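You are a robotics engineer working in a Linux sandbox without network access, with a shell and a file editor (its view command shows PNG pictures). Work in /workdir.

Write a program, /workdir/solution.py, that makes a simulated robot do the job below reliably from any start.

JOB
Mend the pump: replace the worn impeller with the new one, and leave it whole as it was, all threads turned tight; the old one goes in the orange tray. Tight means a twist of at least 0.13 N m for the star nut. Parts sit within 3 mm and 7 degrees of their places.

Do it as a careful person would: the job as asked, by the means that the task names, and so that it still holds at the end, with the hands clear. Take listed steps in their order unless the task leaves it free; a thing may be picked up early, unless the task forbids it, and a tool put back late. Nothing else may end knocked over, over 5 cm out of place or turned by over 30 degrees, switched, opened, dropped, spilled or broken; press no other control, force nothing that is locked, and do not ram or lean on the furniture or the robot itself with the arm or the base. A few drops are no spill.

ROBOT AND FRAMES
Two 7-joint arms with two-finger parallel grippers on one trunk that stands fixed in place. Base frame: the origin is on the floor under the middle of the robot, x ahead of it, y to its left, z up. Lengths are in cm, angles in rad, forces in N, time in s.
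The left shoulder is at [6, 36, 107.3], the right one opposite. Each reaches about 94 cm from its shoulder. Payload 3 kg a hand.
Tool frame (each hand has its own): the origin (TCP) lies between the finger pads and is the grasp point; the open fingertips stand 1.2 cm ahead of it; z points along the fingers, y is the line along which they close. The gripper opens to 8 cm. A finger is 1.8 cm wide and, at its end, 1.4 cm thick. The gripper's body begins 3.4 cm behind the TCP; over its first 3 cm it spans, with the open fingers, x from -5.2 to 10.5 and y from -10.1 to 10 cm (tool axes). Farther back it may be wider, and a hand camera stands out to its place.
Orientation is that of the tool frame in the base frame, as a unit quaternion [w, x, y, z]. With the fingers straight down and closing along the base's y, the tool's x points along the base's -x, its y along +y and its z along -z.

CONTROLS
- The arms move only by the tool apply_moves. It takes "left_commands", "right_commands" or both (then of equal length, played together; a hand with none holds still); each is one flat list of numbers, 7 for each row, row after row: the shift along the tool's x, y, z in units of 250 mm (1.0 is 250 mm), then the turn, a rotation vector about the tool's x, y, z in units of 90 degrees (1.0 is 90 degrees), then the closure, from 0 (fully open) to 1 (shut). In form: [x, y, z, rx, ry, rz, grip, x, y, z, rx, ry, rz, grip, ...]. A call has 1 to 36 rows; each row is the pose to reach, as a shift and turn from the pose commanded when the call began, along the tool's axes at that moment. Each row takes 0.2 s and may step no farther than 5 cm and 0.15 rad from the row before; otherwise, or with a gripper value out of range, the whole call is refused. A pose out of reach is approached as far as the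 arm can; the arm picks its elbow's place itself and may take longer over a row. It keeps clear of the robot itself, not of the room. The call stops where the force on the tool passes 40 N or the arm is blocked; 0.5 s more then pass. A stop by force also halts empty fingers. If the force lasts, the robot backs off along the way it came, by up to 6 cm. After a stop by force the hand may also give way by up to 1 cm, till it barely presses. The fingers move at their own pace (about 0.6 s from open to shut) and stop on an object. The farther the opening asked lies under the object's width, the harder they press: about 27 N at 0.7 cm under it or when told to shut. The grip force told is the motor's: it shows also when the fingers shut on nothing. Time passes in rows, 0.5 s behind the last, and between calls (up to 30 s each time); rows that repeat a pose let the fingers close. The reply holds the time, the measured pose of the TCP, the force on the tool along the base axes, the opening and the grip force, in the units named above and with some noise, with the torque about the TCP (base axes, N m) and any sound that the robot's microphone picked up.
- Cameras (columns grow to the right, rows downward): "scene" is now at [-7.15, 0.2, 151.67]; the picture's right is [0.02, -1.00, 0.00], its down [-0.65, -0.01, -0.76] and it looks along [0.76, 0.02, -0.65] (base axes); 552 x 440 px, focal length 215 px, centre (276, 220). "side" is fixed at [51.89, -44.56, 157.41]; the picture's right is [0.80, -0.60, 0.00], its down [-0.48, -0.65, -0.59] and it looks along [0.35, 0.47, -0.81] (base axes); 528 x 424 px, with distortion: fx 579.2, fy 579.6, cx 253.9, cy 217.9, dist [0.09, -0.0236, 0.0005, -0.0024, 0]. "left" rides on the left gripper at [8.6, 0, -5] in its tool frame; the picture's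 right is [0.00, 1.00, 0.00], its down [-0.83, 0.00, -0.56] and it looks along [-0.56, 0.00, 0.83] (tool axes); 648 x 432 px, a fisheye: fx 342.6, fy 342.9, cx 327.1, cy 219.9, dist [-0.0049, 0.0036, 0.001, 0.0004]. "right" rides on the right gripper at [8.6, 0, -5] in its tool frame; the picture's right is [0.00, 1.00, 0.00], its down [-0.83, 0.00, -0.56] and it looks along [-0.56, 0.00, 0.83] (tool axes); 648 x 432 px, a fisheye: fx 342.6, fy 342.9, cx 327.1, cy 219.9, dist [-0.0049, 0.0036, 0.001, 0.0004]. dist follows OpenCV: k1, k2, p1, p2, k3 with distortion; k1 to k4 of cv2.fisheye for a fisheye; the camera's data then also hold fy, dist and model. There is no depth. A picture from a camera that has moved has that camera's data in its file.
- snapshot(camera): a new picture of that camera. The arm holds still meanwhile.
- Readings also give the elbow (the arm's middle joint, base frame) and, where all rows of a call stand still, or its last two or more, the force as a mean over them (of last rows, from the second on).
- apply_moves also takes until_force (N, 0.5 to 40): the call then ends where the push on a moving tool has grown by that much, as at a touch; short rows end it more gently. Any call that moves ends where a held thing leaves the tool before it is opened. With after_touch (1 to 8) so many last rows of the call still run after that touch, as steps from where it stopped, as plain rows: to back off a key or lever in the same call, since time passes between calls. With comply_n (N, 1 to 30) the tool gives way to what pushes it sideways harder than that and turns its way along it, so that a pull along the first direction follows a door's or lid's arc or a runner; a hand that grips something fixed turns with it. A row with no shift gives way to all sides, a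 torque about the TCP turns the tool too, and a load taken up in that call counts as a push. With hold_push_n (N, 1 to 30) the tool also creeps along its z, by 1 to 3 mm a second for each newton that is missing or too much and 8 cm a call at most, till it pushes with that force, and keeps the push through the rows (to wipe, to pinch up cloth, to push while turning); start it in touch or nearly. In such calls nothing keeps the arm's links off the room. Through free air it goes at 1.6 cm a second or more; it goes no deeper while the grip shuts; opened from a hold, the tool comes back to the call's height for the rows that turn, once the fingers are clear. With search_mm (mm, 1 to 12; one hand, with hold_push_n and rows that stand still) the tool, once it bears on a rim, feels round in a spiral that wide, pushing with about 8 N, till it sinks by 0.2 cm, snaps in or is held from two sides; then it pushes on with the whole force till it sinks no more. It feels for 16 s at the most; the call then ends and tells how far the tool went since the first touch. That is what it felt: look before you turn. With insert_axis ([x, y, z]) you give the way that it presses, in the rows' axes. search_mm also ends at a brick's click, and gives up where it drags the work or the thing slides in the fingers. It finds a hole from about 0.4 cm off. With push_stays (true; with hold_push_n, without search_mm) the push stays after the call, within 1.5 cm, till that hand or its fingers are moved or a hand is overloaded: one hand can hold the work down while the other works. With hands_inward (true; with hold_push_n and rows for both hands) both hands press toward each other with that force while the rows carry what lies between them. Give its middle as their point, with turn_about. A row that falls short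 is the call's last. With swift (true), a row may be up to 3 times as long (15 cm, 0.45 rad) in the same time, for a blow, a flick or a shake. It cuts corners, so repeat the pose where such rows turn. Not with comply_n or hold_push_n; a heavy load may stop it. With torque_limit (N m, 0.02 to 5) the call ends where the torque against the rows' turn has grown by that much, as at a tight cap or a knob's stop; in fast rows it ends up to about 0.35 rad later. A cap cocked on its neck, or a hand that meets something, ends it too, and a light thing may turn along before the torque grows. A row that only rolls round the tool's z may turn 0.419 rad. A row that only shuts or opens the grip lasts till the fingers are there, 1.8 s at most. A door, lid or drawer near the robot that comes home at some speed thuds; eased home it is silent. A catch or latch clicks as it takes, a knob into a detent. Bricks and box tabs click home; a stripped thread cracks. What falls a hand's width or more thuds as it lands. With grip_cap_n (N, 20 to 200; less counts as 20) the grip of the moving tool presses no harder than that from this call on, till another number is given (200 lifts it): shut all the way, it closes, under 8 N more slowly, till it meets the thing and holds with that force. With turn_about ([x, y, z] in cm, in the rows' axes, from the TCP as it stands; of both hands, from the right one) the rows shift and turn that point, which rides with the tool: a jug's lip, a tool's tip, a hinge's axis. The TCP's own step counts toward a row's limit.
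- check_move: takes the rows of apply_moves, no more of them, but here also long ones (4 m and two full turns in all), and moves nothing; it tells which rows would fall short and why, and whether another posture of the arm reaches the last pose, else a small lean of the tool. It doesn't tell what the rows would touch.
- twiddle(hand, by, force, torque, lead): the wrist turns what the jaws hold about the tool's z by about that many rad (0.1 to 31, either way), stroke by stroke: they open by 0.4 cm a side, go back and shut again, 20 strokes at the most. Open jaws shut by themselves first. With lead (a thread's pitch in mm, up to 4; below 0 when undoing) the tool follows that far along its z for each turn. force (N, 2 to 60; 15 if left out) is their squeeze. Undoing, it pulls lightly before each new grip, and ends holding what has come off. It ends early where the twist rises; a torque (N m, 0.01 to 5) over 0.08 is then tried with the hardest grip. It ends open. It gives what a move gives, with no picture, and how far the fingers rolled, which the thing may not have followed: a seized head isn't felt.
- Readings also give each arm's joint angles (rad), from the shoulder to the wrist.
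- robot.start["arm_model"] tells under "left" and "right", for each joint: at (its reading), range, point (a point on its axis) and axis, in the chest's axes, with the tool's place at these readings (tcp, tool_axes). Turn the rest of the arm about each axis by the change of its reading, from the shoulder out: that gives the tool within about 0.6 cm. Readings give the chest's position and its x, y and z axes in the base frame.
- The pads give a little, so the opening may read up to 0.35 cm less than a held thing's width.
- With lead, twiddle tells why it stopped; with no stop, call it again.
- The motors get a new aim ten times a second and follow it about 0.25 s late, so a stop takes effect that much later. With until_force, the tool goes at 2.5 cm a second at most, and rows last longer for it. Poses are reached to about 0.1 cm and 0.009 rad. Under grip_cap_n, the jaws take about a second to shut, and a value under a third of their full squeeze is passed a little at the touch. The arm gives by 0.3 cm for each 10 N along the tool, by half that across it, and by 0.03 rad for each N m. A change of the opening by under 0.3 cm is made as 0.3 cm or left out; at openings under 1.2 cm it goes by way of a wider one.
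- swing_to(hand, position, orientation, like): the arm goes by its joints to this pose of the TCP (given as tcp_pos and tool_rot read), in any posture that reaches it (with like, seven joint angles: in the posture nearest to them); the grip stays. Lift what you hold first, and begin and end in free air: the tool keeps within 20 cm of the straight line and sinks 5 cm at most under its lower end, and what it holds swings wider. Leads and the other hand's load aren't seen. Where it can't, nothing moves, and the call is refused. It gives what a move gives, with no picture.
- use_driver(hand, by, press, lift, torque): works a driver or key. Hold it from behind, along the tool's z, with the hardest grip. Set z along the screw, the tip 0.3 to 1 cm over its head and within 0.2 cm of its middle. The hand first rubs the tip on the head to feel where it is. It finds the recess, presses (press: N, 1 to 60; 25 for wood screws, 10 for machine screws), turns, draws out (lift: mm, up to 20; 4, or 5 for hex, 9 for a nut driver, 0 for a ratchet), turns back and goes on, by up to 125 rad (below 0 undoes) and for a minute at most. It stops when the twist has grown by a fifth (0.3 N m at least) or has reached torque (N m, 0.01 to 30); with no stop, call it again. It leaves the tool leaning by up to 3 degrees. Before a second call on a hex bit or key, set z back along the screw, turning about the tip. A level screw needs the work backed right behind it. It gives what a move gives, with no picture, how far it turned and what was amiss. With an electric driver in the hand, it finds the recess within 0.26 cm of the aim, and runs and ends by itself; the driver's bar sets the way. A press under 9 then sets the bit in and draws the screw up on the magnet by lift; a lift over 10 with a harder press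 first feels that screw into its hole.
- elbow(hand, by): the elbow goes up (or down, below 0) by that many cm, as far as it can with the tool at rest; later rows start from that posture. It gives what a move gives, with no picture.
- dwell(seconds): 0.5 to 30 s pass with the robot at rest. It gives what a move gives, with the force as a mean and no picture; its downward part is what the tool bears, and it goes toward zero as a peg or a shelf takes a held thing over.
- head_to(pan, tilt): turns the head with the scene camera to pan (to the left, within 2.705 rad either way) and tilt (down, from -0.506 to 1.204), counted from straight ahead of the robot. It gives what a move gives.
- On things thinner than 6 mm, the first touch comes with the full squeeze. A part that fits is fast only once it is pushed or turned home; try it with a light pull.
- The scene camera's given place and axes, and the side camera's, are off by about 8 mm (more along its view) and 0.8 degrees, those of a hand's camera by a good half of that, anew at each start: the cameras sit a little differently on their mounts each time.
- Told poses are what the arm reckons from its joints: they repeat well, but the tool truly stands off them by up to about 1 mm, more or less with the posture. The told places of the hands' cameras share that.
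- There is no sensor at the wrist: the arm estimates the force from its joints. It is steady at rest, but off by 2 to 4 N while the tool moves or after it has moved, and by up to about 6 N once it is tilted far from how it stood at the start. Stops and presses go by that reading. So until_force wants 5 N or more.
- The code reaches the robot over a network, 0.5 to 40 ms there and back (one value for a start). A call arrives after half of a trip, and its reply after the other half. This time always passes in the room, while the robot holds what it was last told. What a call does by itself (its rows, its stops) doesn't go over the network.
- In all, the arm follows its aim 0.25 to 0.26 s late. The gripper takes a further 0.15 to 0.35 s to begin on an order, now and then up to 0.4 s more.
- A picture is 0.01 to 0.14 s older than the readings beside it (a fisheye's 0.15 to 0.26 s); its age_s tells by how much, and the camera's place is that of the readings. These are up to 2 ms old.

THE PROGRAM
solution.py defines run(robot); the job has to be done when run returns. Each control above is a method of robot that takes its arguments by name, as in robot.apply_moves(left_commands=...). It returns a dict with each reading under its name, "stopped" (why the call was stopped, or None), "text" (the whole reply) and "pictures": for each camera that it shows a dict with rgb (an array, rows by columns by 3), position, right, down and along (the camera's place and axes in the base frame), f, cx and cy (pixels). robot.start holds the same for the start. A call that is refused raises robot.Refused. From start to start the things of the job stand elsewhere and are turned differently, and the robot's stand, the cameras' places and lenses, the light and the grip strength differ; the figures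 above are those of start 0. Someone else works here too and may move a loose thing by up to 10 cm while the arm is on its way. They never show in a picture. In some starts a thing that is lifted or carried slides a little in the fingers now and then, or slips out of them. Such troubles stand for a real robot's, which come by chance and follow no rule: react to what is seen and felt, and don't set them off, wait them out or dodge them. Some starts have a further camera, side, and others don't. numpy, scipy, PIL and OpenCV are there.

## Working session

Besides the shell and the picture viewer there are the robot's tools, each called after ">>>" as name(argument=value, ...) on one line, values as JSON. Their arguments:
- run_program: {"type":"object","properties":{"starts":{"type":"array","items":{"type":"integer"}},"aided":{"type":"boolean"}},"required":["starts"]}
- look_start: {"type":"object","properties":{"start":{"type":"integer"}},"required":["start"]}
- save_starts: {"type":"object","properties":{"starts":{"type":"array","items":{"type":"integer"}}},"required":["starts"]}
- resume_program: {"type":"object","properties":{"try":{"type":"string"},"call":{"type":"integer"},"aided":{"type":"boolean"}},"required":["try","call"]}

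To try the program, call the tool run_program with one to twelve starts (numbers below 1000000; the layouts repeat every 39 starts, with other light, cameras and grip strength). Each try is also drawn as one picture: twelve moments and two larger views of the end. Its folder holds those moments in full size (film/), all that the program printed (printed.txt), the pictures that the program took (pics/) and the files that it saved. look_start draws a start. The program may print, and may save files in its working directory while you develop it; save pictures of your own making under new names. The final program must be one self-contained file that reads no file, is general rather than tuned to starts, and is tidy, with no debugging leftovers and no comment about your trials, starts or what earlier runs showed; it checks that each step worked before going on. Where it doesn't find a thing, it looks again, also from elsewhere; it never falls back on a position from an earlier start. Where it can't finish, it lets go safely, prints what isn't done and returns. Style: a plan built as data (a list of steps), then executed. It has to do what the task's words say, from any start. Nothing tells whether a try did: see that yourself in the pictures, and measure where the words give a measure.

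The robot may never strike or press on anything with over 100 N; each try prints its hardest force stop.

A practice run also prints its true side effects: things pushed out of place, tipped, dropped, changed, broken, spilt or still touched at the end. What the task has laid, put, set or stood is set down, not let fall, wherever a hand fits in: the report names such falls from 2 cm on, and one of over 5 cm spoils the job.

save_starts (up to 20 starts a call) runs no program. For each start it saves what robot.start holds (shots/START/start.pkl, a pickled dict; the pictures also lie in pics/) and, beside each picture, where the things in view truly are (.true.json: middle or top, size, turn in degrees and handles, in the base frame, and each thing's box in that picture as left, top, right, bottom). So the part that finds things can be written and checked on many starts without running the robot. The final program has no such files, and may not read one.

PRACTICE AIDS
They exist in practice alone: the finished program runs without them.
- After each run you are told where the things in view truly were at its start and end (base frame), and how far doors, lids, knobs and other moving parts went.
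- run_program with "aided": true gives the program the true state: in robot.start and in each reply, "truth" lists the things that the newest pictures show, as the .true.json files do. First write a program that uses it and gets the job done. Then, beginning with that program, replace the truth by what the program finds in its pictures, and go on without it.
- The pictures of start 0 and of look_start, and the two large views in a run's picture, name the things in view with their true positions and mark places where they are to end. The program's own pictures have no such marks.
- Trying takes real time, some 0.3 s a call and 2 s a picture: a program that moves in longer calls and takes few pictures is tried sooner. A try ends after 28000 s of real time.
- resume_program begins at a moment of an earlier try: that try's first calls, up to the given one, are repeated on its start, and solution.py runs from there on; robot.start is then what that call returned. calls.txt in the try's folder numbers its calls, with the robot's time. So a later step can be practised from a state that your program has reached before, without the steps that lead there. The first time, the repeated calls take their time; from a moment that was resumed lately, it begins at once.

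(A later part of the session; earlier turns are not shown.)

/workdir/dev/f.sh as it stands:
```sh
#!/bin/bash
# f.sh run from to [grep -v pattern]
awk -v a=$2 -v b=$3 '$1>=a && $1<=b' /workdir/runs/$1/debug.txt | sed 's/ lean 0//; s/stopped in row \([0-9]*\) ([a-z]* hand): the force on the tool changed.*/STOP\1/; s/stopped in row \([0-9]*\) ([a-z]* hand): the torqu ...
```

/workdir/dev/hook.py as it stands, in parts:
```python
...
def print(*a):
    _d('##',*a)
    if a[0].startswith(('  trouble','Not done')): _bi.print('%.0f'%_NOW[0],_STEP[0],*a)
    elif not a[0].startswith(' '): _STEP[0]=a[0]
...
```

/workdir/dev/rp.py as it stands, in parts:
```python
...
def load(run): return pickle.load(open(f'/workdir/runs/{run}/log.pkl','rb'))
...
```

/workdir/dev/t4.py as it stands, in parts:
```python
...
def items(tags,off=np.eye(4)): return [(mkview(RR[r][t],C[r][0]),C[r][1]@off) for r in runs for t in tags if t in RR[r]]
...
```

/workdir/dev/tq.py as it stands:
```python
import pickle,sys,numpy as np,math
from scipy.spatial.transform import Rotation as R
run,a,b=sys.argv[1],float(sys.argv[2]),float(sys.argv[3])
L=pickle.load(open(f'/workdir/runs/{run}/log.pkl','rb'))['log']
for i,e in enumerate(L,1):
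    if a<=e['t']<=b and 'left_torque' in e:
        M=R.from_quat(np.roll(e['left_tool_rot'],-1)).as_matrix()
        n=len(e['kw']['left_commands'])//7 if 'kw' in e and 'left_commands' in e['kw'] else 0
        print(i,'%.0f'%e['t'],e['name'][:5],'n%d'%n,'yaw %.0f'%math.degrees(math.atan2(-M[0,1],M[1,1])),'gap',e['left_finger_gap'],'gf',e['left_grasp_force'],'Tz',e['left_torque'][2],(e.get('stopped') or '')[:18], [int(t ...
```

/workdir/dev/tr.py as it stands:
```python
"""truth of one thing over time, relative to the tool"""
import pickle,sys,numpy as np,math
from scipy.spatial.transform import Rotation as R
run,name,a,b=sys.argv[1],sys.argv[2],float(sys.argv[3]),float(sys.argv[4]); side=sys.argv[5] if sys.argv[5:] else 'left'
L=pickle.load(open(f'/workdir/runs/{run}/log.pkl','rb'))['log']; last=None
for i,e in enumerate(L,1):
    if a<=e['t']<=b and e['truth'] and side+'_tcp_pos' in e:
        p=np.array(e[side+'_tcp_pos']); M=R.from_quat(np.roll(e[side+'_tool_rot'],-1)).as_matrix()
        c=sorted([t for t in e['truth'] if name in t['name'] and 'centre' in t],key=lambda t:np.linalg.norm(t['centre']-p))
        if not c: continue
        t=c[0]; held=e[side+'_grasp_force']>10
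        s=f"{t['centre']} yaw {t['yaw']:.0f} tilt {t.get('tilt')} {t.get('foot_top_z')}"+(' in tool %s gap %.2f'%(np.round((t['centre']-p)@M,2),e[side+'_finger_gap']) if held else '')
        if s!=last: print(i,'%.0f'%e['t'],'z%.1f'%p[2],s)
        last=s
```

>>> run_program(starts=[141,143,144,146,147,148,149,150,151,152,153,154], aided=true)

```text
start 141: the program ran to its end; ended at 1089 s after 466 calls; force stops 0; side effects: none; picture: runs/020_start141/film.png
truly, at the start (base frame, cm): new impeller middle [62.9, 7.5, 76.1], turned -116.0 degrees; pump housing middle [76.5, 11.0, 82.0], turned -90.0 degrees; impeller keeper middle [77.0, 11.0, 82.4], turned -90.0 degrees; star nut middle [81.2, 11.0, 83.1], turned -90.0 degrees; star nut middle [74.6, 14.4, 83.1], turned -90.0 degrees; star nut middle [74.6, 7.6, 83.1], turned -90.0 degrees; pump scrap top [81.5, -8.5, 75.5], turned -90.0 degrees; drain pump motor middle [77.1, 11.0, 79.2], turned -90.0 degrees; pump job board middle [74.5, 11.0, 75.5], turned -90.0 degrees
truly, at the end (base frame, cm): new impeller middle [77.1, 11.0, 80.7], turned -85.0 degrees; pump housing middle [76.6, 11.0, 82.0], turned -91.0 degrees; impeller keeper middle [77.0, 11.0, 82.4], turned -94.0 degrees; star nut middle [81.2, 11.0, 83.1], turned -32.0 degrees; star nut middle [74.7, 14.5, 83.1], turned -49.0 degrees; star nut middle [74.6, 7.6, 83.1], turned -77.0 degrees; worn impeller middle [80.1, -6.0, 76.5], turned -129.0 degrees; pump scrap top [81.5, -8.5, 75.5], turned -90.0 degrees
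end t=1089 real=2283 cpu=78 rss=204

start 143: the program ran to its end; ended at 1199 s after 513 calls; force stops 0; side effects: none; picture: runs/020_start143/film.png
truly, at the start (base frame, cm): new impeller middle [68.2, -18.1, 76.1], turned 103.0 degrees; pump housing middle [76.5, 1.0, 82.0], turned -90.0 degrees; star nut middle [81.2, 1.0, 83.1], turned -90.0 degrees; star nut middle [74.6, 4.4, 83.1], turned -90.0 degrees; star nut middle [74.6, -2.5, 83.1], turned -90.0 degrees; pump scrap top [80.6, -14.4, 75.5], turned -81.0 degrees; drain pump motor middle [77.1, 1.0, 79.2], turned -90.0 degrees; orange tray middle [80.6, -14.4, 76.3], turned -81.0 degrees; pump job board middle [74.5, 1.0, 75.5], turned -90.0 degrees
truly, at the end (base frame, cm): new impeller middle [76.9, 1.0, 80.7], turned 144.0 degrees; pump housing middle [76.5, 1.0, 82.0], turned -91.0 degrees; impeller keeper middle [77.0, 1.0, 82.4], turned -95.0 degrees; star nut middle [81.2, 0.9, 83.1], turned -111.0 degrees; star nut middle [74.6, 4.4, 83.1], turned -63.0 degrees; star nut middle [74.5, -2.5, 83.1], turned 56.0 degrees; worn impeller middle [78.9, -12.4, 76.5], turned -60.0 degrees; pump scrap top [80.6, -14.4, 75.5], turned -81.0 degrees
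588 press on the keeper   trouble: the keeper has slipped out of the fingers
939 screw on star nut 3   trouble: the star nut has slipped out of the fingers
end t=1199 real=2605 cpu=82 rss=205

start 144: the program ran to its end; ended at 1263 s after 524 calls; force stops 0; side effects: none; picture: runs/020_start144/film.png
truly, at the start (base frame, cm): new impeller middle [68.9, -2.0, 76.1], turned 130.0 degrees; pump housing middle [81.5, 16.0, 82.0], turned -90.0 degrees; impeller keeper middle [82.0, 16.0, 82.4], turned -90.0 degrees; star nut middle [86.2, 16.0, 83.1], turned -90.0 degrees; star nut middle [79.6, 19.4, 83.1], turned -90.0 degrees; star nut middle [79.6, 12.5, 83.1], turned -90.0 degrees; pump scrap top [86.3, 3.1, 75.5], turned -101.0 degrees; drain pump motor middle [82.1, 16.0, 79.2], turned -90.0 degrees; orange tray middle [86.3, 3.1, 76.3], turned -101.0 degrees; pump job board middle [79.5, 16.0, 75.5], turned -90.0 degrees
truly, at the end (base frame, cm): new impeller middle [82.0, 15.9, 80.7], turned 163.0 degrees; pump housing middle [81.5, 15.9, 82.0], turned -91.0 degrees; impeller keeper middle [82.0, 15.9, 82.4], turned -84.0 degrees; star nut middle [86.2, 15.9, 83.1], turned -147.0 degrees; star nut middle [79.6, 19.4, 83.1], turned -154.0 degrees; star nut middle [79.5, 12.5, 83.1], turned 63.0 degrees; worn impeller middle [85.1, 3.2, 76.5], turned -112.0 degrees; pump scrap top [86.2, 3.0, 75.5], turned -101.0 degrees
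end t=1263 real=2795 cpu=80 rss=194

start 146: the program ran to its end; ended at 1273 s after 571 calls; force stops 0; side effects: none; picture: runs/020_start146/film.png
truly, at the start (base frame, cm): new impeller middle [65.2, -5.3, 76.1], turned -117.0 degrees; pump housing middle [76.5, 11.0, 82.0], turned -90.0 degrees; star nut middle [81.2, 11.0, 83.1], turned -90.0 degrees; star nut middle [74.6, 14.4, 83.1], turned -90.0 degrees; star nut middle [74.6, 7.5, 83.1], turned -90.0 degrees; pump scrap top [81.5, -8.5, 75.5], turned -90.0 degrees; orange tray middle [81.5, -8.5, 76.3], turned -90.0 degrees; drain pump motor middle [77.1, 11.0, 79.2], turned -90.0 degrees; pump job board middle [74.5, 11.0, 75.5], turned -90.0 degrees
truly, at the end (base frame, cm): new impeller middle [77.0, 10.9, 80.7], turned -67.0 degrees; pump housing middle [76.5, 10.9, 82.0], turned -90.0 degrees; impeller keeper middle [77.0, 10.9, 82.4], turned -94.0 degrees; star nut middle [81.2, 10.9, 83.1], turned -31.0 degrees; star nut middle [74.6, 14.4, 83.1], turned -68.0 degrees; star nut middle [74.5, 7.5, 83.1], turned -63.0 degrees; worn impeller middle [80.1, -6.2, 76.5], turned -127.0 degrees; pump scrap top [81.5, -8.5, 75.5], turned -90.0 degrees
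end t=1273 real=2642 cpu=78 rss=206

start 147: the program ran to its end; ended at 1226 s after 507 calls; force stops 0; side effects: none; picture: runs/020_start147/film.png
truly, at the start (base frame, cm): new impeller middle [76.7, 10.5, 76.1], turned -58.0 degrees; pump housing middle [76.5, 1.0, 82.0], turned -90.0 degrees; star nut middle [81.2, 1.0, 83.1], turned -90.0 degrees; star nut middle [74.6, 4.4, 83.1], turned -90.0 degrees; star nut middle [74.6, -2.5, 83.1], turned -90.0 degrees; pump scrap top [81.5, -18.5, 75.5], turned -90.0 degrees
truly, at the end (base frame, cm): new impeller middle [77.0, 1.0, 80.7], turned -26.0 degrees; pump housing middle [76.6, 1.0, 82.0], turned -91.0 degrees; impeller keeper middle [77.0, 1.0, 82.4], turned -93.0 degrees; star nut middle [81.2, 0.9, 83.1], turned 142.0 degrees; star nut middle [74.6, 4.4, 83.1], turned -67.0 degrees; star nut middle [74.6, -2.4, 83.1], turned 99.0 degrees; worn impeller middle [81.7, -18.4, 76.5], turned -79.0 degrees; pump scrap top [81.5, -18.5, 75.5], turned -90.0 degrees
1021 screw on star nut 3   trouble: the nut has not gone down
end t=1226 real=2658 cpu=83 rss=201

start 148: the program ran to its end; ended at 1313 s after 584 calls; force stops 0; side effects: none; picture: runs/020_start148/film.png
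truly, at the start (base frame, cm): new impeller middle [68.6, -2.2, 76.1], turned 15.0 degrees; pump housing middle [76.5, 16.0, 82.0], turned -90.0 degrees; star nut middle [81.2, 16.0, 83.1], turned -90.0 degrees; star nut middle [74.6, 19.4, 83.1], turned -90.0 degrees; star nut middle [74.6, 12.5, 83.1], turned -90.0 degrees; pump scrap top [84.2, 4.3, 75.5], turned 83.0 degrees; drain pump motor middle [77.1, 16.0, 79.2], turned -90.0 degrees; pump job board middle [74.5, 16.0, 75.5], turned -90.0 degrees
truly, at the end (base frame, cm): new impeller middle [77.1, 16.0, 80.7], turned 44.0 degrees; pump housing middle [76.7, 16.0, 82.0], turned -91.0 degrees; impeller keeper middle [77.1, 16.0, 82.4], turned -95.0 degrees; star nut middle [81.3, 15.9, 83.1], turned -45.0 degrees; star nut middle [74.7, 19.5, 83.1], turned -76.0 degrees; star nut middle [74.6, 12.6, 83.1], turned 65.0 degrees; worn impeller middle [83.4, 6.7, 76.5], turned -139.0 degrees; pump scrap top [84.3, 4.3, 75.5], turned 83.0 degrees
532 put the worn impeller in the tray   trouble: things keep changing
591 put the worn impeller in the tray   trouble: things keep changing
651 put the worn impeller in the tray   trouble: things keep changing
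end t=1313 real=2812 cpu=101 rss=206

start 149: the program ran to its end; ended at 1121 s after 477 calls; force stops 0; side effects: none; picture: runs/020_start149/film.png
truly, at the start (base frame, cm): new impeller middle [71.0, 2.6, 76.1], turned 25.0 degrees; pump housing middle [76.5, 11.0, 82.0], turned -90.0 degrees; impeller keeper middle [77.0, 11.0, 82.4], turned -90.0 degrees; star nut middle [81.2, 11.0, 83.1], turned -90.0 degrees; star nut middle [74.6, 14.4, 83.1], turned -90.0 degrees; star nut middle [74.6, 7.5, 83.1], turned -90.0 degrees; pump scrap top [83.7, -2.0, 75.5], turned 161.0 degrees; drain pump motor middle [77.1, 11.0, 79.2], turned -90.0 degrees
truly, at the end (base frame, cm): new impeller middle [77.0, 11.0, 80.7], turned 26.0 degrees; pump housing middle [76.5, 11.0, 82.0], turned -91.0 degrees; impeller keeper middle [77.0, 11.0, 82.4], turned -93.0 degrees; star nut middle [81.2, 10.9, 83.1], turned 142.0 degrees; star nut middle [74.6, 14.5, 83.1], turned -67.0 degrees; star nut middle [74.5, 7.6, 83.1], turned 75.0 degrees; worn impeller middle [81.4, -1.2, 76.5], turned -110.0 degrees; pump scrap top [83.7, -2.0, 75.5], turned 161.0 degrees
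873 screw on star nut 3   trouble: the star nut is not as it should be
end t=1122 real=2363 cpu=81 rss=207

start 150: the program ran to its end; ended at 1195 s after 505 calls; force stops 0; side effects: none; picture: runs/020_start150/film.png
truly, at the start (base frame, cm): new impeller middle [69.3, 8.8, 76.1], turned 119.0 degrees; pump housing middle [81.5, 16.0, 82.0], turned -90.0 degrees; star nut middle [86.2, 16.0, 83.1], turned -90.0 degrees; star nut middle [79.6, 19.4, 83.1], turned -90.0 degrees; star nut middle [79.6, 12.5, 83.1], turned -90.0 degrees; pump scrap top [85.7, -0.1, 75.5], turned 158.0 degrees; drain pump motor middle [82.1, 16.0, 79.2], turned -90.0 degrees; orange tray middle [85.7, -0.1, 76.3], turned 158.0 degrees; pump job board middle [79.5, 16.0, 75.5], turned -90.0 degrees
truly, at the end (base frame, cm): new impeller middle [82.0, 15.9, 80.7], turned 139.0 degrees; pump housing middle [81.6, 15.9, 82.0], turned -91.0 degrees; impeller keeper middle [82.0, 15.9, 82.4], turned -149.0 degrees; star nut middle [86.2, 15.9, 83.1], turned -104.0 degrees; star nut middle [79.7, 19.4, 83.1], turned -55.0 degrees; star nut middle [79.6, 12.5, 83.1], turned 70.0 degrees; worn impeller middle [83.5, 0.8, 76.5], turned -107.0 degrees; pump scrap top [85.7, -0.2, 75.5], turned 158.0 degrees
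538 put the worn impeller in the tray   trouble: the worn impeller does not come off
930 screw on star nut 3   trouble: the star nut is not as it should be
end t=1196 real=2537 cpu=94 rss=208

start 151: the program ran to its end; ended at 1132 s after 495 calls; force stops 0; side effects: none; picture: runs/020_start151/film.png
truly, at the start (base frame, cm): new impeller middle [72.1, -7.1, 76.1], turned -18.0 degrees; pump housing middle [76.5, 11.0, 82.0], turned -90.0 degrees; impeller keeper middle [77.0, 11.0, 82.4], turned -90.0 degrees; star nut middle [81.2, 11.0, 83.1], turned -90.0 degrees; star nut middle [74.6, 14.4, 83.1], turned -90.0 degrees; star nut middle [74.6, 7.5, 83.1], turned -90.0 degrees; pump scrap top [81.5, -8.5, 75.5], turned -90.0 degrees; drain pump motor middle [77.1, 11.0, 79.2], turned -90.0 degrees; pump job board middle [74.5, 11.0, 75.5], turned -90.0 degrees
truly, at the end (base frame, cm): new impeller middle [77.1, 10.9, 80.7], turned 26.0 degrees; pump housing middle [76.6, 10.9, 82.0], turned -91.0 degrees; impeller keeper middle [77.1, 10.9, 82.4], turned -96.0 degrees; star nut middle [74.7, 14.4, 83.1], turned 31.0 degrees; star nut middle [81.3, 10.9, 83.1], turned -48.0 degrees; star nut middle [74.6, 7.5, 83.1], turned 62.0 degrees; worn impeller middle [80.2, -6.4, 76.5], turned -130.0 degrees; pump scrap top [81.6, -8.6, 75.5], turned -90.0 degrees
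end t=1132 real=2402 cpu=75 rss=195

start 152: the program ran to its end; ended at 1222 s after 536 calls; force stops 0; side effects: none; picture: runs/020_start152/film.png
truly, at the start (base frame, cm): new impeller middle [68.2, -11.0, 76.1], turned 39.0 degrees; pump housing middle [76.5, 1.0, 82.0], turned -90.0 degrees; impeller keeper middle [77.0, 1.0, 82.4], turned -90.0 degrees; star nut middle [81.2, 1.0, 83.1], turned -90.0 degrees; star nut middle [74.6, 4.4, 83.1], turned -90.0 degrees; star nut middle [74.6, -2.4, 83.1], turned -90.0 degrees; pump scrap top [81.5, -18.5, 75.5], turned -90.0 degrees; orange tray middle [81.5, -18.5, 76.3], turned -90.0 degrees; drain pump motor middle [77.1, 1.0, 79.2], turned -90.0 degrees; pump job board middle [74.5, 1.0, 75.5], turned -90.0 degrees
truly, at the end (base frame, cm): new impeller middle [76.9, 0.9, 80.7], turned 49.0 degrees; pump housing middle [76.4, 0.9, 82.0], turned -91.0 degrees; impeller keeper middle [76.9, 0.9, 82.4], turned -112.0 degrees; star nut middle [81.1, 0.9, 83.1], turned 170.0 degrees; star nut middle [74.5, 4.4, 83.1], turned -88.0 degrees; star nut middle [74.5, -2.5, 83.1], turned -68.0 degrees; worn impeller middle [81.7, -18.6, 76.5], turned -79.0 degrees; pump scrap top [81.4, -18.6, 75.5], turned -90.0 degrees
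end t=1222 real=2682 cpu=81 rss=206

start 153: the program ran to its end; ended at 1191 s after 501 calls; force stops 0; side effects: none; picture: runs/020_start153/film.png
truly, at the start (base frame, cm): new impeller middle [68.5, 17.2, 76.1], turned -24.0 degrees; pump housing middle [76.5, 6.0, 82.0], turned -90.0 degrees; star nut middle [81.2, 6.0, 83.1], turned -90.0 degrees; star nut middle [74.6, 9.4, 83.1], turned -90.0 degrees; star nut middle [74.6, 2.6, 83.1], turned -90.0 degrees; pump scrap top [81.5, -13.5, 75.5], turned -90.0 degrees; orange tray middle [81.5, -13.5, 76.3], turned -90.0 degrees; drain pump motor middle [77.1, 6.0, 79.2], turned -90.0 degrees; pump job board middle [74.5, 6.0, 75.5], turned -90.0 degrees
truly, at the end (base frame, cm): new impeller middle [77.1, 6.0, 80.7], turned 0.0 degrees; pump housing middle [76.6, 6.0, 82.0], turned -91.0 degrees; impeller keeper middle [77.0, 6.0, 82.4], turned -93.0 degrees; star nut middle [74.7, 9.5, 83.1], turned -55.0 degrees; star nut middle [81.2, 6.0, 83.1], turned -57.0 degrees; star nut middle [74.6, 2.6, 83.1], turned -73.0 degrees; worn impeller middle [80.0, -11.2, 76.5], turned 164.0 degrees; pump scrap top [81.5, -13.5, 75.5], turned -90.0 degrees
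end t=1191 real=2507 cpu=78 rss=205

start 154: the program ran to its end; ended at 1336 s after 619 calls; force stops 0; side effects: none; picture: runs/020_start154/film.png
truly, at the start (base frame, cm): new impeller middle [68.6, -7.8, 76.1], turned -25.0 degrees; pump housing middle [76.5, 6.0, 82.0], turned -90.0 degrees; star nut middle [81.2, 6.0, 83.1], turned -90.0 degrees; star nut middle [74.6, 9.4, 83.1], turned -90.0 degrees; star nut middle [74.6, 2.5, 83.1], turned -90.0 degrees; pump scrap top [81.5, -13.5, 75.5], turned -90.0 degrees; drain pump motor middle [77.1, 6.0, 79.2], turned -90.0 degrees; pump job board middle [74.5, 6.0, 75.5], turned -90.0 degrees
truly, at the end (base frame, cm): new impeller middle [77.0, 6.0, 80.7], turned 26.0 degrees; pump housing middle [76.6, 6.0, 82.0], turned -91.0 degrees; impeller keeper middle [77.1, 6.0, 82.4], turned -95.0 degrees; star nut middle [74.7, 9.5, 83.1], turned -45.0 degrees; star nut middle [81.3, 6.0, 83.1], turned -59.0 degrees; star nut middle [74.6, 2.6, 83.1], turned 51.0 degrees; worn impeller middle [80.1, -11.0, 76.5], turned 159.0 degrees; pump scrap top [81.5, -13.5, 75.5], turned -90.0 degrees
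end t=1336 real=2930 cpu=75 rss=206
```

```bash
cd /workdir; python3 dev/t18.py 020 | cut -c1-200; for r in runs/020_*; do echo $r $(grep -h "bears a twist" $r/debug.txt | awk '{print $8}' | tr '\n' ' ') $(grep -o "gf\|gap 1.[89].* F" $r/debug.txt | wc -l); done; python3 - <<'E'
import pickle,glob
for f in sorted(glob.glob('runs/020_*/log.pkl')):
    L=pickle.load(open(f,'rb'))['log']
    d={}
    for e in L: d.setdefault(e['step'],[]).append(e['t'])
    print(f[5:17],'grip %.0f'%max(e.get('left_grasp_force',0) for e in L),' '.join('%d'%(max(v)-min(v)) for k,v in d.items()))
E
dev/f.sh 020_start148 485 545 'xxx' 170
```

```text
020_start143 588 press on the keeper SLIP impeller keeper [65.0, 6.5, 77.4] -92.0 -> [65.7, 6.1, 75.8] -95.0 tilt 0 tcp [67.32, 5.47, 86.09]
020_start143 939 screw on star nut 3 SLIP star nut [81.3, 14.0, 77.3] -158.0 -> [81.2, 9.5, 75.8] -144.0 tilt 0 tcp [81.26, 8.12, 84.45]
020_start147 28 find the loose thing move new impeller [76.7, 10.5, 76.1] -58.0 -> [77.0, 15.7, 76.1] -56.0 tilt 0 tcp 
020_start149 872 screw on star nut 3 move star nut [81.7, 22.4, 75.8] 74.0 -> [79.4, 17.7, 75.8] 83.0 tilt 0 tcp 
020_start150 929 screw on star nut 3 move star nut [79.7, 31.0, 75.8] -92.0 -> [80.5, 25.5, 75.8] -86.0 tilt 0 tcp 
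runs/020_start141 0.15 0.21 0.32 0.33 0.25 0.41 39
runs/020_start143 0.33 0.14 0.13 0.27 0.27 0.28 54
runs/020_start144 0.21 0.22 0.19 0.28 0.19 0.28 74
runs/020_start146 0.16 0.14 0.19 0.25 0.22 0.24 44
runs/020_start147 0.69 0.41 0.15 0.32 0.29 0.34 43
runs/020_start148 0.16 0.21 0.25 0.20 0.20 0.24 70
runs/020_start149 0.15 0.34 0.23 0.28 0.26 0.20 25
runs/020_start150 0.29 0.19 0.18 0.27 0.43 0.30 30
runs/020_start151 0.28 0.19 0.20 0.31 0.20 0.27 45
runs/020_start152 0.18 0.24 0.30 0.25 0.27 0.21 54
runs/020_start153 0.34 0.24 0.20 0.26 0.54 0.38 54
runs/020_start154 0.20 0.27 0.19 0.21 0.23 0.26 65
020_start141 grip 32 0 0 13 26 127 123 126 29 22 28 22 23 26 124 121 124 18 16 26 18
020_start143 grip 27 0 0 13 24 129 125 137 31 24 30 24 42 28 127 132 160 19 38 19 17
020_start144 grip 25 0 0 13 24 129 123 134 30 24 28 25 33 27 151 144 138 88 37 17 17
020_start146 grip 28 0 0 13 24 129 123 128 30 23 29 24 33 27 172 172 144 22 60 26 17
020_start147 grip 42 0 0 13 25 127 122 141 30 24 52 31 25 27 131 133 203 18 15 15 16
020_start148 grip 29 0 0 14 24 127 121 128 30 23 213 24 28 27 129 122 128 18 46 18 17
020_start149 grip 33 0 0 13 25 127 121 123 29 24 28 22 28 26 126 123 155 22 18 18 18
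020_start150 grip 28 0 0 14 36 128 121 133 30 25 53 23 28 27 129 121 151 27 15 36 17
020_start151 grip 27 0 0 13 24 129 122 125 29 26 29 23 27 26 137 122 128 18 43 19 17
020_start152 grip 29 0 0 13 24 127 122 135 30 24 54 32 27 26 133 165 162 22 15 16 17
020_start153 grip 35 0 0 14 23 128 123 126 31 25 34 27 32 26 144 156 133 18 37 17 17
020_start154 grip 21 0 0 14 23 127 122 125 31 27 31 26 27 26 148 128 151 104 112 18 17
  489.0   186 l n20 [81.61, 26.13, 79.66] yaw -80 lean 1 gap 1.28 F [-0.9, -1.6, -0.7]  
  489.0 pic 187
  489.0     fit measure_load [0.029, 0.011, 0.045, -0.0, -0.0, 0.0] [0.65]
  490.7   188 l n3 [81.65, 26.23, 79.68] yaw -80 gap 1.28 F [-1.2, -1.8, -0.6]  
  492.4   189 l n6 [81.63, 26.13, 77.23] yaw -80 gap 1.28 F [-0.9, -0.6, 0.9] UF6 
  494.5   190 l n11 [81.65, 26.14, 76.59] yaw -80 gap 1.28 F [-0.1, 0.0, 1.2] UF6 STOP8
  495.6   191 l n1 [81.65, 26.14, 76.59] yaw -80 gap 2.18 F [0.1, -0.1, 1.0]  
  496.9   192 l n4 [81.65, 26.19, 80.55] yaw -80 gap 2.18 F [-1.2, 0.3, -1.7]  
  496.9 pic 193
  496.9     things oran(84,4) hous(77,34) new (69,-2) keep(82,26) star(77,26) star(71,26) star(65,23)
  496.9     fit locate [0.011, 0.025, -0.0, 0.0] [0.99]
  496.9 ## put the worn impeller in the tray
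  498.9   194 l n4 [81.63, 26.2, 85.08] yaw -80 gap 2.18 F [-1.3, -1.3, -0.2]  
  502.7   195 l n16 [77.2, 16.01, 86.44] yaw 0 lean 11 gap 2.5 F [-0.6, 0.5, -1.3]  
  503.4   196 l n1 [77.2, 16.01, 86.44] yaw 0 lean 11 gap 2.5 F [-0.6, 0.5, -1.3]  
  503.4 pic 197
  503.4     fit refit_pump [0.016, -0.007, -0.0, -0.003] [0.76]
  503.4     fit in_its_slot [0.004, 0.031, -0.01, 0.0] [0.74]
  503.4     fit in_its_slot [0.006, 0.03, -0.05, 0.0] [0.49]
  503.4     fit in_its_slot [-0.001, 0.014, -0.011, -0.0] [0.41]
  503.4     fit in_its_slot [-0.0, 0.024, -0.063, 0.0] [0.34]
  503.4     fit in_its_slot [0.003, 0.02, -0.001, 0.0] [0.25]
  503.4     fit in_its_slot [0.003, 0.021, 0.038, 0.0] [0.27]
  503.4     fit in_its_slot [-0.0, 0.014, 0.018, -0.0] [0.23]
  503.4     fit in_its_slot [0.002, 0.012, -0.026, 0.0] [0.24]
  505.8   198 l n3 [77.11, 16.11, 86.35] yaw 0 lean 11 gap 2.5 F [-0.8, -0.1, -1.5]  
  508.0   199 l n8 [77.15, 16.1, 82.47] yaw -0 lean 11 gap 2.5 F [-0.3, -1.1, 0.0] UF8 
  509.1   200 l n3 [77.12, 16.08, 82.33] yaw -0 lean 11 gap 2.5 F [-1.1, -1.8, -0.2]  
  510.2   201 l n1 [77.12, 16.06, 82.33] yaw -0 lean 11 gap 1.6 F [-0.9, -2.3, -0.3]  
  511.6   202 l n4 [77.14, 16.06, 83.34] yaw -0 lean 11 gap 1.6 F [-0.7, -1.5, -2.7] UF14 
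  513.7   203 l n8 [77.12, 16.07, 85.62] yaw -0 lean 11 gap 1.6 F [0.7, -1.6, -3.1] UF14 
  514.9   204 l n3 [77.12, 16.07, 85.61] yaw -0 lean 11 gap 1.6 F [0.7, -1.7, -3.1]  
  519.5   205 l n20 [83.87, 4.18, 81.67] yaw 0 lean 22 gap 1.6 F [-0.5, -1.1, 1.7]  
  520.5   206 l n2 [83.99, 4.16, 81.44] yaw -0 lean 22 gap 1.6 F [-0.2, -0.4, 0.7]  
  520.5 pic 207
  520.5     fit measure_load [-0.03, 0.039, 0.087, -0.0, 0.002, 0.004] [0.78]
  520.5     fit locate [-0.125, -0.02, -0.0, -0.014] [0.54]
  520.5     fit locate [0.021, -0.022, -0.0, -0.031] [0.41]
  520.5     fit locate [0.022, -0.072, -0.0, 0.0] [0.39]
  520.5     fit locate [-0.039, -0.012, 0.0, -0.037] [0.29]
  520.5     fit locate [0.029, -0.046, 0.0, 0.019] [0.36]
  520.5     fit locate [-0.147, -0.009, -0.0, -0.045] [0.28]
  520.5     fit locate [0.046, -0.021, 0.0, 0.043] [0.34]
  520.5     fit locate [0.221, -0.087, 0.0, -0.046] [0.22]
  520.5     fit locate [0.12, 0.018, 0.0, 0.035] [0.24]
  524.2   208 l n9 [83.11, 6.77, 81.24] yaw -20 lean 11 gap 1.6 F [-0.9, -2.2, 0.3]  
  524.2 pic 209
  524.2     fit measure_load [0.025, 0.036, -0.024, -0.0, 0.002, 0.0] [0.83]
  524.2     fit locate [0.097, 0.084, -0.0, -0.003] [0.71]
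  524.2     fit locate [-0.041, -0.022, -0.0, -0.003] [0.44]
  524.2     fit locate [-0.045, 0.041, -0.0, 0.013] [0.53]
  524.2     fit locate [-0.087, 0.075, -0.0, -0.021] [0.37]
  524.2     fit locate [0.033, 0.033, -0.0, 0.031] [0.41]
  524.2     fit locate [0.106, 0.112, -0.0, -0.015] [0.3]
  524.2     fit locate [0.155, 0.117, 0.0, 0.05] [0.35]
  524.2     fit locate [-0.294, 0.219, 0.0, -0.022] [0.26]
  524.2     fit locate [0.24, 0.113, 0.0, 0.054] [0.3]
  527.8   210 l n9 [83.94, 4.28, 81.57] yaw -0 lean 22 gap 1.6 F [0.2, 0.1, 1.2]  
  527.8 pic 211
  527.8     fit measure_load [-0.02, -0.033, 0.009, 0.0, 0.0, -0.005] [0.75]
  527.8     things oran(85,4) hous(77,34) new (69,-2) keep(82,26) star(77,26) star(71,26) star(65,23)
  527.8     fit locate [-0.143, -0.039, -0.0, 0.002] [0.49]
  527.8     fit locate [0.007, -0.073, -0.0, -0.015] [0.4]
  527.8     fit locate [0.019, -0.022, 0.0, 0.017] [0.34]
  527.8     fit locate [-0.074, -0.083, 0.0, -0.048] [0.36]
  527.8     fit locate [0.009, -0.071, 0.0, 0.026] [0.35]
  527.8     fit locate [-0.183, 0.026, 0.0, -0.037] [0.26]
  527.8     fit locate [0.06, -0.068, 0.0, 0.03] [0.29]
  527.8     fit locate [-0.225, -0.042, -0.0, -0.03] [0.23]
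  527.8     fit locate [0.126, 0.046, 0.0, 0.036] [0.22]
  531.5   212 l n9 [83.16, 6.79, 81.19] yaw -20 lean 11 gap 1.6 F [0.3, 0.8, 1.4]  
  531.5 pic 213
  531.5     fit measure_load [0.015, 0.017, -0.014, -0.0, 0.0, 0.0] [0.83]
  531.5     things oran(84,4) hous(77,34) new (69,-2) keep(82,26) star(77,26) star(71,26) star(65,23)
  531.5     fit locate [0.109, 0.025, -0.0, 0.0] [0.58]
  531.5     fit locate [-0.057, 0.002, -0.0, 0.001] [0.42]
  531.5     fit locate [-0.029, 0.041, -0.0, 0.009] [0.5]
  531.5     fit locate [-0.083, 0.05, -0.0, -0.021] [0.36]
  531.5     fit locate [-0.0, 0.045, -0.0, 0.041] [0.43]
  531.5     fit locate [0.059, 0.127, -0.0, -0.026] [0.31]
  531.5     fit locate [0.156, 0.099, -0.0, 0.049] [0.37]
  531.5     fit locate [-0.296, 0.196, -0.0, -0.019] [0.27]
  531.5     fit locate [0.249, 0.036, -0.0, 0.04] [0.28]
  531.5 ##   trouble: things keep changing
  537.5   214 l n20 [74.77, 17.93, 87.3] yaw -15 lean 10 gap 1.6 F [-0.8, -1.0, -0.4]  
  542.1   215 l n20 [64.99, 30.69, 83.32] yaw -10 lean 11 gap 1.6 F [0.1, 0.4, 0.8]  
  543.6   216 l n5 [65.11, 30.7, 80.82] yaw -10 lean 11 gap 1.6 F [0.8, -3.0, 0.8]  
  543.6 pic 217
  543.6     fit measure_load [-0.033, 0.021, -0.018, 0.0, -0.001, -0.001] [0.85]
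  543.6     things oran(84,4) hous(77,34) new (69,-2) keep(82,26) star(65,23) star(77,26) star(71,26)
```

```bash
cd /workdir && dev/f.sh 020_start150 515 562 'xxx' 170; python3 dev/tr.py 020_start150 worn 515 560; echo; dev/f.sh 020_start147 985 1050 'xxx' 150; python3 dev/tq.py 020_start147 960 1060
```

```text
  517.0   191 l n10 [70.72, 23.53, 76.65] yaw -40 gap 1.29 F [0.0, 0.7, 0.9] UF6 STOP8
  518.5   192 l n1 [70.73, 23.53, 76.65] yaw -40 gap 2.19 F [0.9, -0.4, 0.4]  
  519.9   193 l n4 [70.7, 23.53, 80.63] yaw -40 gap 2.19 F [-1.4, 1.1, -3.4]  
  519.9 pic 194
  519.9     things oran(86,-0) hous(72,34) new (69,9) keep(71,24) star(75,26) star(80,31) star(81,27)
  519.9     fit locate [-0.01, 0.02, -0.0, 0.0] [0.99]
  519.9 ## put the worn impeller in the tray
  521.6   195 l n3 [70.72, 23.52, 83.19] yaw -40 gap 2.19 F [-3.3, 0.2, -1.1]  
  524.2   196 l n10 [82.0, 15.94, 86.38] yaw -0 lean 11 gap 2.48 F [-2.8, 1.3, -1.6]  
  524.9   197 l n1 [82.0, 15.94, 86.38] yaw -0 lean 11 gap 2.48 F [-2.8, 1.2, -1.6]  
  524.9 pic 198
  524.9     fit refit_pump [-0.02, 0.001, -0.0, -0.002] [0.75]
  524.9     fit in_its_slot [-0.001, 0.033, -0.031, -0.0] [0.78]
  527.0   199 l n3 [82.0, 15.94, 86.49] yaw 0 lean 11 gap 2.48 F [-3.0, 1.1, -2.5]  
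  529.4   200 l n9 [82.02, 15.98, 82.37] yaw 0 lean 11 gap 2.48 F [-0.2, 0.6, 1.5] UF8 
  530.5   201 l n3 [82.02, 15.97, 82.39] yaw -0 lean 11 gap 2.48 F [1.0, 1.2, 2.3]  
  531.6   202 l n1 [82.03, 15.94, 82.5] yaw -0 lean 11 gap 1.6 F [1.4, 1.3, 2.6]  
  533.0   203 l n4 [82.02, 15.97, 83.42] yaw -0 lean 11 gap 1.6 F [-1.5, 1.1, -2.5] UF14 
  535.3   204 l n9 [82.0, 16.0, 85.79] yaw -0 lean 11 gap 1.6 F [-1.2, 1.3, -4.3] UF14 
  538.0   205 l n11 [82.04, 15.94, 82.57] yaw -0 lean 11 gap 1.6 F [-1.2, 1.7, -1.8] UF14 
  538.0 ##   trouble: the worn impeller does not come off
  539.2   206 l n1 [82.03, 15.95, 82.58] yaw -0 lean 11 gap 2.09 F [-1.2, 1.4, -1.6]  
  540.4   207 l n3 [82.08, 15.88, 85.16] yaw -0 lean 11 gap 2.09 F [-1.0, 0.9, -2.1]  
  542.9   208 l n10 [75.78, 16.38, 105.94] yaw -0 gap 8.01 F [-0.9, 1.0, -1.4]  
  543.6   209 l n1 [75.78, 16.37, 105.94] yaw -0 gap 8.01 F [-1.0, 1.0, -1.5]  
  543.6 pic 210
  546.5   211 l n9 [82.03, 16.03, 86.45] yaw 0 lean 11 gap 2.52 F [-2.0, 1.5, -1.4]  
  547.3   212 l n1 [82.03, 16.03, 86.46] yaw 0 lean 11 gap 2.52 F [-2.1, 1.5, -1.3]  
  547.3 pic 213
  547.3     fit refit_pump [0.02, -0.019, -0.0, -0.001] [0.77]
  547.3     fit in_its_slot [-0.004, -0.024, -0.016, -0.0] [0.78]
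  549.5   214 l n3 [82.03, 15.95, 86.43] yaw 0 lean 11 gap 2.52 F [-2.7, 0.9, -3.0]  
  551.7   215 l n8 [82.02, 15.92, 82.39] yaw -0 lean 11 gap 2.52 F [-3.4, -0.4, 0.5] UF8 
  552.8   216 l n3 [82.02, 15.92, 82.39] yaw -0 lean 11 gap 2.52 F [-1.5, 0.6, 0.2]  
  553.9   217 l n1 [82.03, 15.91, 82.5] yaw -0 lean 11 gap 1.6 F [-1.7, 0.7, 0.0]  
  555.3   218 l n4 [82.04, 15.94, 83.47] yaw -0 lean 11 gap 1.6 F [0.6, -0.4, -3.1] UF14 
  557.4   219 l n8 [82.03, 15.89, 85.8] yaw -0 lean 11 gap 1.6 F [-0.3, 1.7, -4.1] UF14 
  558.5   220 l n3 [82.04, 15.89, 85.8] yaw -0 lean 11 gap 1.6 F [-0.3, 1.7, -4.1]  
191 517 z76.7 [82.0, 16.0, 80.7] yaw -88 tilt 0 [79.7, 81.7] in tool [-13.47   1.52  -4.06] gap 1.29
192 518 z76.7 [82.0, 16.0, 80.7] yaw -88 tilt 0 [79.7, 81.7]
202 532 z82.5 [82.0, 16.0, 80.7] yaw -88 tilt 0 [79.7, 81.7] in tool [0.37 0.04 1.76] gap 1.60
203 533 z83.4 [82.0, 16.0, 81.6] yaw -88 tilt 1 [80.6, 82.7] in tool [0.36 0.02 1.78] gap 1.60
204 535 z85.8 [82.0, 16.0, 84.0] yaw -88 tilt 1 [83.0, 85.0] in tool [ 0.34 -0.01  1.76] gap 1.60
205 538 z82.6 [82.0, 15.9, 80.8] yaw -88 tilt 0 [79.8, 81.8] in tool [ 0.37 -0.06  1.73] gap 1.60
206 539 z82.6 [82.0, 16.0, 80.7] yaw -88 tilt 0 [79.7, 81.7]
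217 554 z82.5 [82.0, 15.9, 80.7] yaw -88 tilt 0 [79.7, 81.7] in tool [ 0.37 -0.01  1.76] gap 1.60
218 555 z83.5 [82.0, 15.9, 81.6] yaw -88 tilt 0 [80.6, 82.6] in tool [ 0.39 -0.04  1.83] gap 1.60
219 557 z85.8 [82.0, 15.9, 84.0] yaw -88 tilt 0 [83.0, 85.0] in tool [0.37 0.01 1.76] gap 1.60
220 558 z85.8 [82.0, 15.9, 84.0] yaw -88 tilt 0 [83.0, 85.0] in tool [0.38 0.01 1.76] gap 1.60

  985.7   401 l n3 [81.21, 0.96, 84.23] yaw -48 lean 27 gap 2.43 F [-0.5, 2.1, -1.3]  
  994.9   402 l n30 [81.25, 0.99, 84.27] yaw -48 lean 27 gap 2.43 F [-0.5, 1.3, 0.4] SW 
  996.0   403 l n3 [81.15, 0.87, 84.27] yaw -48 lean 27 gap 2.43 F [0.2, 1.1, -0.4]  
 1003.4   404 l n30 [81.12, 0.76, 84.32] yaw -48 lean 27 gap 2.43 F [0.1, 3.4, 0.3] SW TORQUE21
 1004.1   405 l n1 [81.15, 0.79, 84.36] yaw -48 lean 27 gap 2.39 F [0.0, 3.9, -0.4]  
 1007.5   406 l n14 [81.23, 0.98, 84.34] yaw 36 lean 27 gap 2.39 F [1.4, 1.8, -0.2]  
 1008.2   407 l n1 [81.22, 0.95, 84.29] yaw 30 lean 27 gap 2.39 F [0.1, 2.4, -0.8]  
 1009.3   408 l n1 [81.22, 0.95, 84.28] yaw 30 lean 27 gap 1.94 F [0.2, 1.7, -0.3]  
 1010.0   409 l n1 [81.22, 0.96, 84.28] yaw 24 lean 27 gap 1.94 F [0.5, 1.7, 0.1]  
 1010.9   410 l n1 [81.21, 0.99, 84.28] yaw 18 lean 27 gap 1.94 F [-2.0, 3.4, 0.5]  
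 1012.3   411 l n1 [81.21, 0.96, 84.28] yaw 12 lean 27 gap 1.94 F [-0.9, 2.0, -0.4]  
 1013.0   412 l n1 [81.22, 0.97, 84.28] yaw 6 lean 27 gap 1.94 F [-0.1, 3.0, -3.5]  
 1013.8   413 l n1 [81.21, 0.98, 84.29] yaw 0 lean 27 gap 1.94 F [-1.6, 1.9, -3.8]  
 1014.5   414 l n1 [81.2, 0.98, 84.3] yaw -6 lean 27 gap 1.94 F [-1.3, 2.0, -3.6]  
 1015.2   415 l n1 [81.2, 1.01, 84.31] yaw -12 lean 27 gap 1.94 F [-3.0, 1.4, -3.7]  
 1015.9   416 l n1 [81.2, 0.95, 84.3] yaw -18 lean 27 gap 1.94 F [-1.1, 2.5, -3.9]  
 1016.6   417 l n1 [81.21, 0.97, 84.29] yaw -24 lean 27 gap 1.94 F [-3.4, 1.6, -4.1]  
 1019.3   418 l n1 [81.24, 0.97, 84.15] yaw -24 lean 27 gap 2.43 F [-1.1, 2.7, 0.3]  
 1020.6   419 l n4 [81.24, 0.97, 88.32] yaw -24 lean 27 gap 2.43 F [0.0, 2.1, -0.4]  
 1020.6 pic 420
 1020.6     fit refit_pump [0.095, 0.015, 0.0, 0.013] [0.76]
 1020.6     fit in_its_slot [0.012, 0.025, -0.006, -0.0] [0.34]
 1020.6     fit in_its_slot [-0.005, -0.01, 0.025, 0.0] [0.5]
 1020.6     fit in_its_slot [0.01, 0.026, -0.03, -0.0] [0.29]
 1020.6     fit in_its_slot [0.011, 0.028, -0.025, -0.0] [0.38]
 1020.6 ##   trouble: the nut has not gone down
 1024.8   421 l n10 [72.89, 0.25, 106.01] yaw -0 gap 8.02 F [-0.1, 3.2, -0.7]  
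 1025.6   422 l n1 [72.89, 0.26, 106.0] yaw -0 gap 8.02 F [-0.1, 3.2, -0.7]  
 1025.6 pic 423
 1029.3   424 l n14 [81.33, 0.97, 88.3] yaw -48 lean 27 gap 2.93 F [-0.6, 0.3, -0.7]  
 1030.0   425 l n1 [81.33, 0.97, 88.31] yaw -48 lean 27 gap 2.93 F [-0.7, 0.3, -0.7]  
 1030.0 pic 426
 1030.0     fit refit_pump [-0.037, -0.018, 0.0, -0.004] [0.8]
 1030.0     fit in_its_slot [-0.029, -0.028, 0.019, -0.0] [0.8]
 1033.3   427 l n3 [81.25, 1.0, 88.32] yaw -48 lean 27 gap 2.93 F [-0.5, 1.4, -0.4]  
 1034.3   428 l n1 [81.25, 1.0, 88.32] yaw -48 lean 27 gap 2.43 F [-0.4, 1.4, -0.4]  
 1035.5   429 l n3 [81.28, 0.97, 86.75] yaw -48 lean 27 gap 2.43 F [-0.4, 1.9, 0.0]  
 1037.4   430 l n7 [81.23, 0.93, 84.29] yaw -48 lean 27 gap 2.43 F [0.8, 1.0, 0.3] UF8 
 1038.5   431 l n3 [81.24, 1.04, 84.33] yaw -48 lean 27 gap 2.43 F [-0.1, 0.3, -0.8]  
 1047.9   432 l n30 [81.28, 1.03, 84.36] yaw -48 lean 27 gap 2.39 F [-0.9, 1.2, 0.5] SW 
 1049.0   433 l n3 [81.28, 0.94, 84.2] yaw -48 lean 27 gap 2.39 F [-0.8, 1.3, 0.1]  
389 960 apply n9 yaw -20 gap 1.94 gf 40.7 Tz -0.17 stopped in row 9 ( [-159, -67, 100]
390 961 apply n1 yaw -20 gap 2.93 gf 0.1 Tz -0.26  [-159, -67, 100]
391 962 apply n4 yaw -20 gap 2.93 gf 0.2 Tz -0.2  [-159, -67, 100]
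393 967 apply n10 yaw -48 gap 2.93 gf 0.1 Tz -0.14  [-159, -67, 100]
395 970 apply n3 yaw -48 gap 2.93 gf 0.1 Tz -0.02  [-159, -67, 100]
396 971 apply n1 yaw -48 gap 2.43 gf 0.0 Tz -0.01  [-159, -67, 100]
397 972 apply n3 yaw -48 gap 2.43 gf 0.1 Tz -0.13  [-159, -67, 100]
398 974 apply n7 yaw -48 gap 2.43 gf 0.1 Tz -0.22  [-159, -67, 100]
399 975 apply n3 yaw -48 gap 2.43 gf 0.1 Tz -0.28  [-159, -67, 100]
400 985 apply n30 yaw -48 gap 2.43 gf 0.1 Tz -0.09  [-49, -67, 100]
401 986 apply n3 yaw -48 gap 2.43 gf 0.0 Tz -0.15  [-49, -67, 100]
402 995 apply n30 yaw -48 gap 2.43 gf 0.1 Tz -0.17  [60, -66, 101]
403 996 apply n3 yaw -48 gap 2.43 gf 0.2 Tz 0.01  [60, -66, 101]
404 1003 apply n30 yaw -48 gap 2.43 gf 1.4 Tz -0.05 stopped in row 21  [-110, -67, 100]
405 1004 apply n1 yaw -48 gap 2.39 gf 0.1 Tz -0.22  [-110, -67, 100]
406 1008 apply n14 yaw 36 gap 2.39 gf 0.0 Tz -0.1  [-110, -67, 100]
407 1008 apply n1 yaw 30 gap 2.39 gf 0.0 Tz -0.21  [-110, -67, 100]
408 1009 apply n1 yaw 30 gap 1.94 gf 41.3 Tz -0.19  [-111, -67, 100]
409 1010 apply n1 yaw 24 gap 1.94 gf 40.9 Tz -0.2  [-117, -67, 100]
410 1011 apply n1 yaw 18 gap 1.94 gf 41.3 Tz -0.47  [-123, -66, 101]
411 1012 apply n1 yaw 12 gap 1.94 gf 41.1 Tz -0.33  [-129, -66, 100]
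412 1013 apply n1 yaw 6 gap 1.94 gf 40.4 Tz -0.28  [-135, -66, 101]
413 1014 apply n1 yaw 0 gap 1.94 gf 40.9 Tz -0.32  [-141, -66, 101]
414 1014 apply n1 yaw -6 gap 1.94 gf 41.4 Tz -0.17  [-147, -66, 101]
415 1015 apply n1 yaw -12 gap 1.94 gf 41.2 Tz -0.28  [-153, -66, 101]
416 1016 apply n1 yaw -18 gap 1.94 gf 41.3 Tz -0.05  [-159, -66, 101]
417 1017 apply n1 yaw -24 gap 1.94 gf 40.7 Tz 0.02  [-165, -66, 101]
418 1019 apply n1 yaw -24 gap 2.43 gf 0.1 Tz -0.24  [-165, -66, 101]
419 1021 apply n4 yaw -24 gap 2.43 gf 0.0 Tz -0.09  [-165, -66, 101]
421 1025 apply n10 yaw -0 gap 8.02 gf 0.0 Tz -0.25  [-165, -66, 101]
422 1026 apply n1 yaw -0 gap 8.02 gf 0.0 Tz -0.25  [-165, -66, 101]
424 1029 apply n14 yaw -48 gap 2.93 gf 0.0 Tz 0.03  [-165, -66, 101]
425 1030 apply n1 yaw -48 gap 2.93 gf 0.0 Tz 0.02  [-165, -66, 101]
427 1033 apply n3 yaw -48 gap 2.93 gf 0.0 Tz 0.0  [-165, -66, 101]
428 1034 apply n1 yaw -48 gap 2.43 gf 0.0 Tz 0.01  [-165, -66, 101]
429 1036 apply n3 yaw -48 gap 2.43 gf 0.1 Tz -0.17  [-165, -66, 101]
430 1037 apply n7 yaw -48 gap 2.43 gf 0.1 Tz -0.13  [-165, -66, 101]
431 1038 apply n3 yaw -48 gap 2.43 gf 0.2 Tz -0.04  [-165, -66, 101]
432 1048 apply n30 yaw -48 gap 2.39 gf 0.1 Tz -0.19  [-35, -66, 101]
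433 1049 apply n3 yaw -48 gap 2.39 gf 0.0 Tz -0.15  [-35, -66, 101]
434 1059 apply n30 yaw -48 gap 2.51 gf 0.1 Tz -0.17  [82, -67, 100]
```

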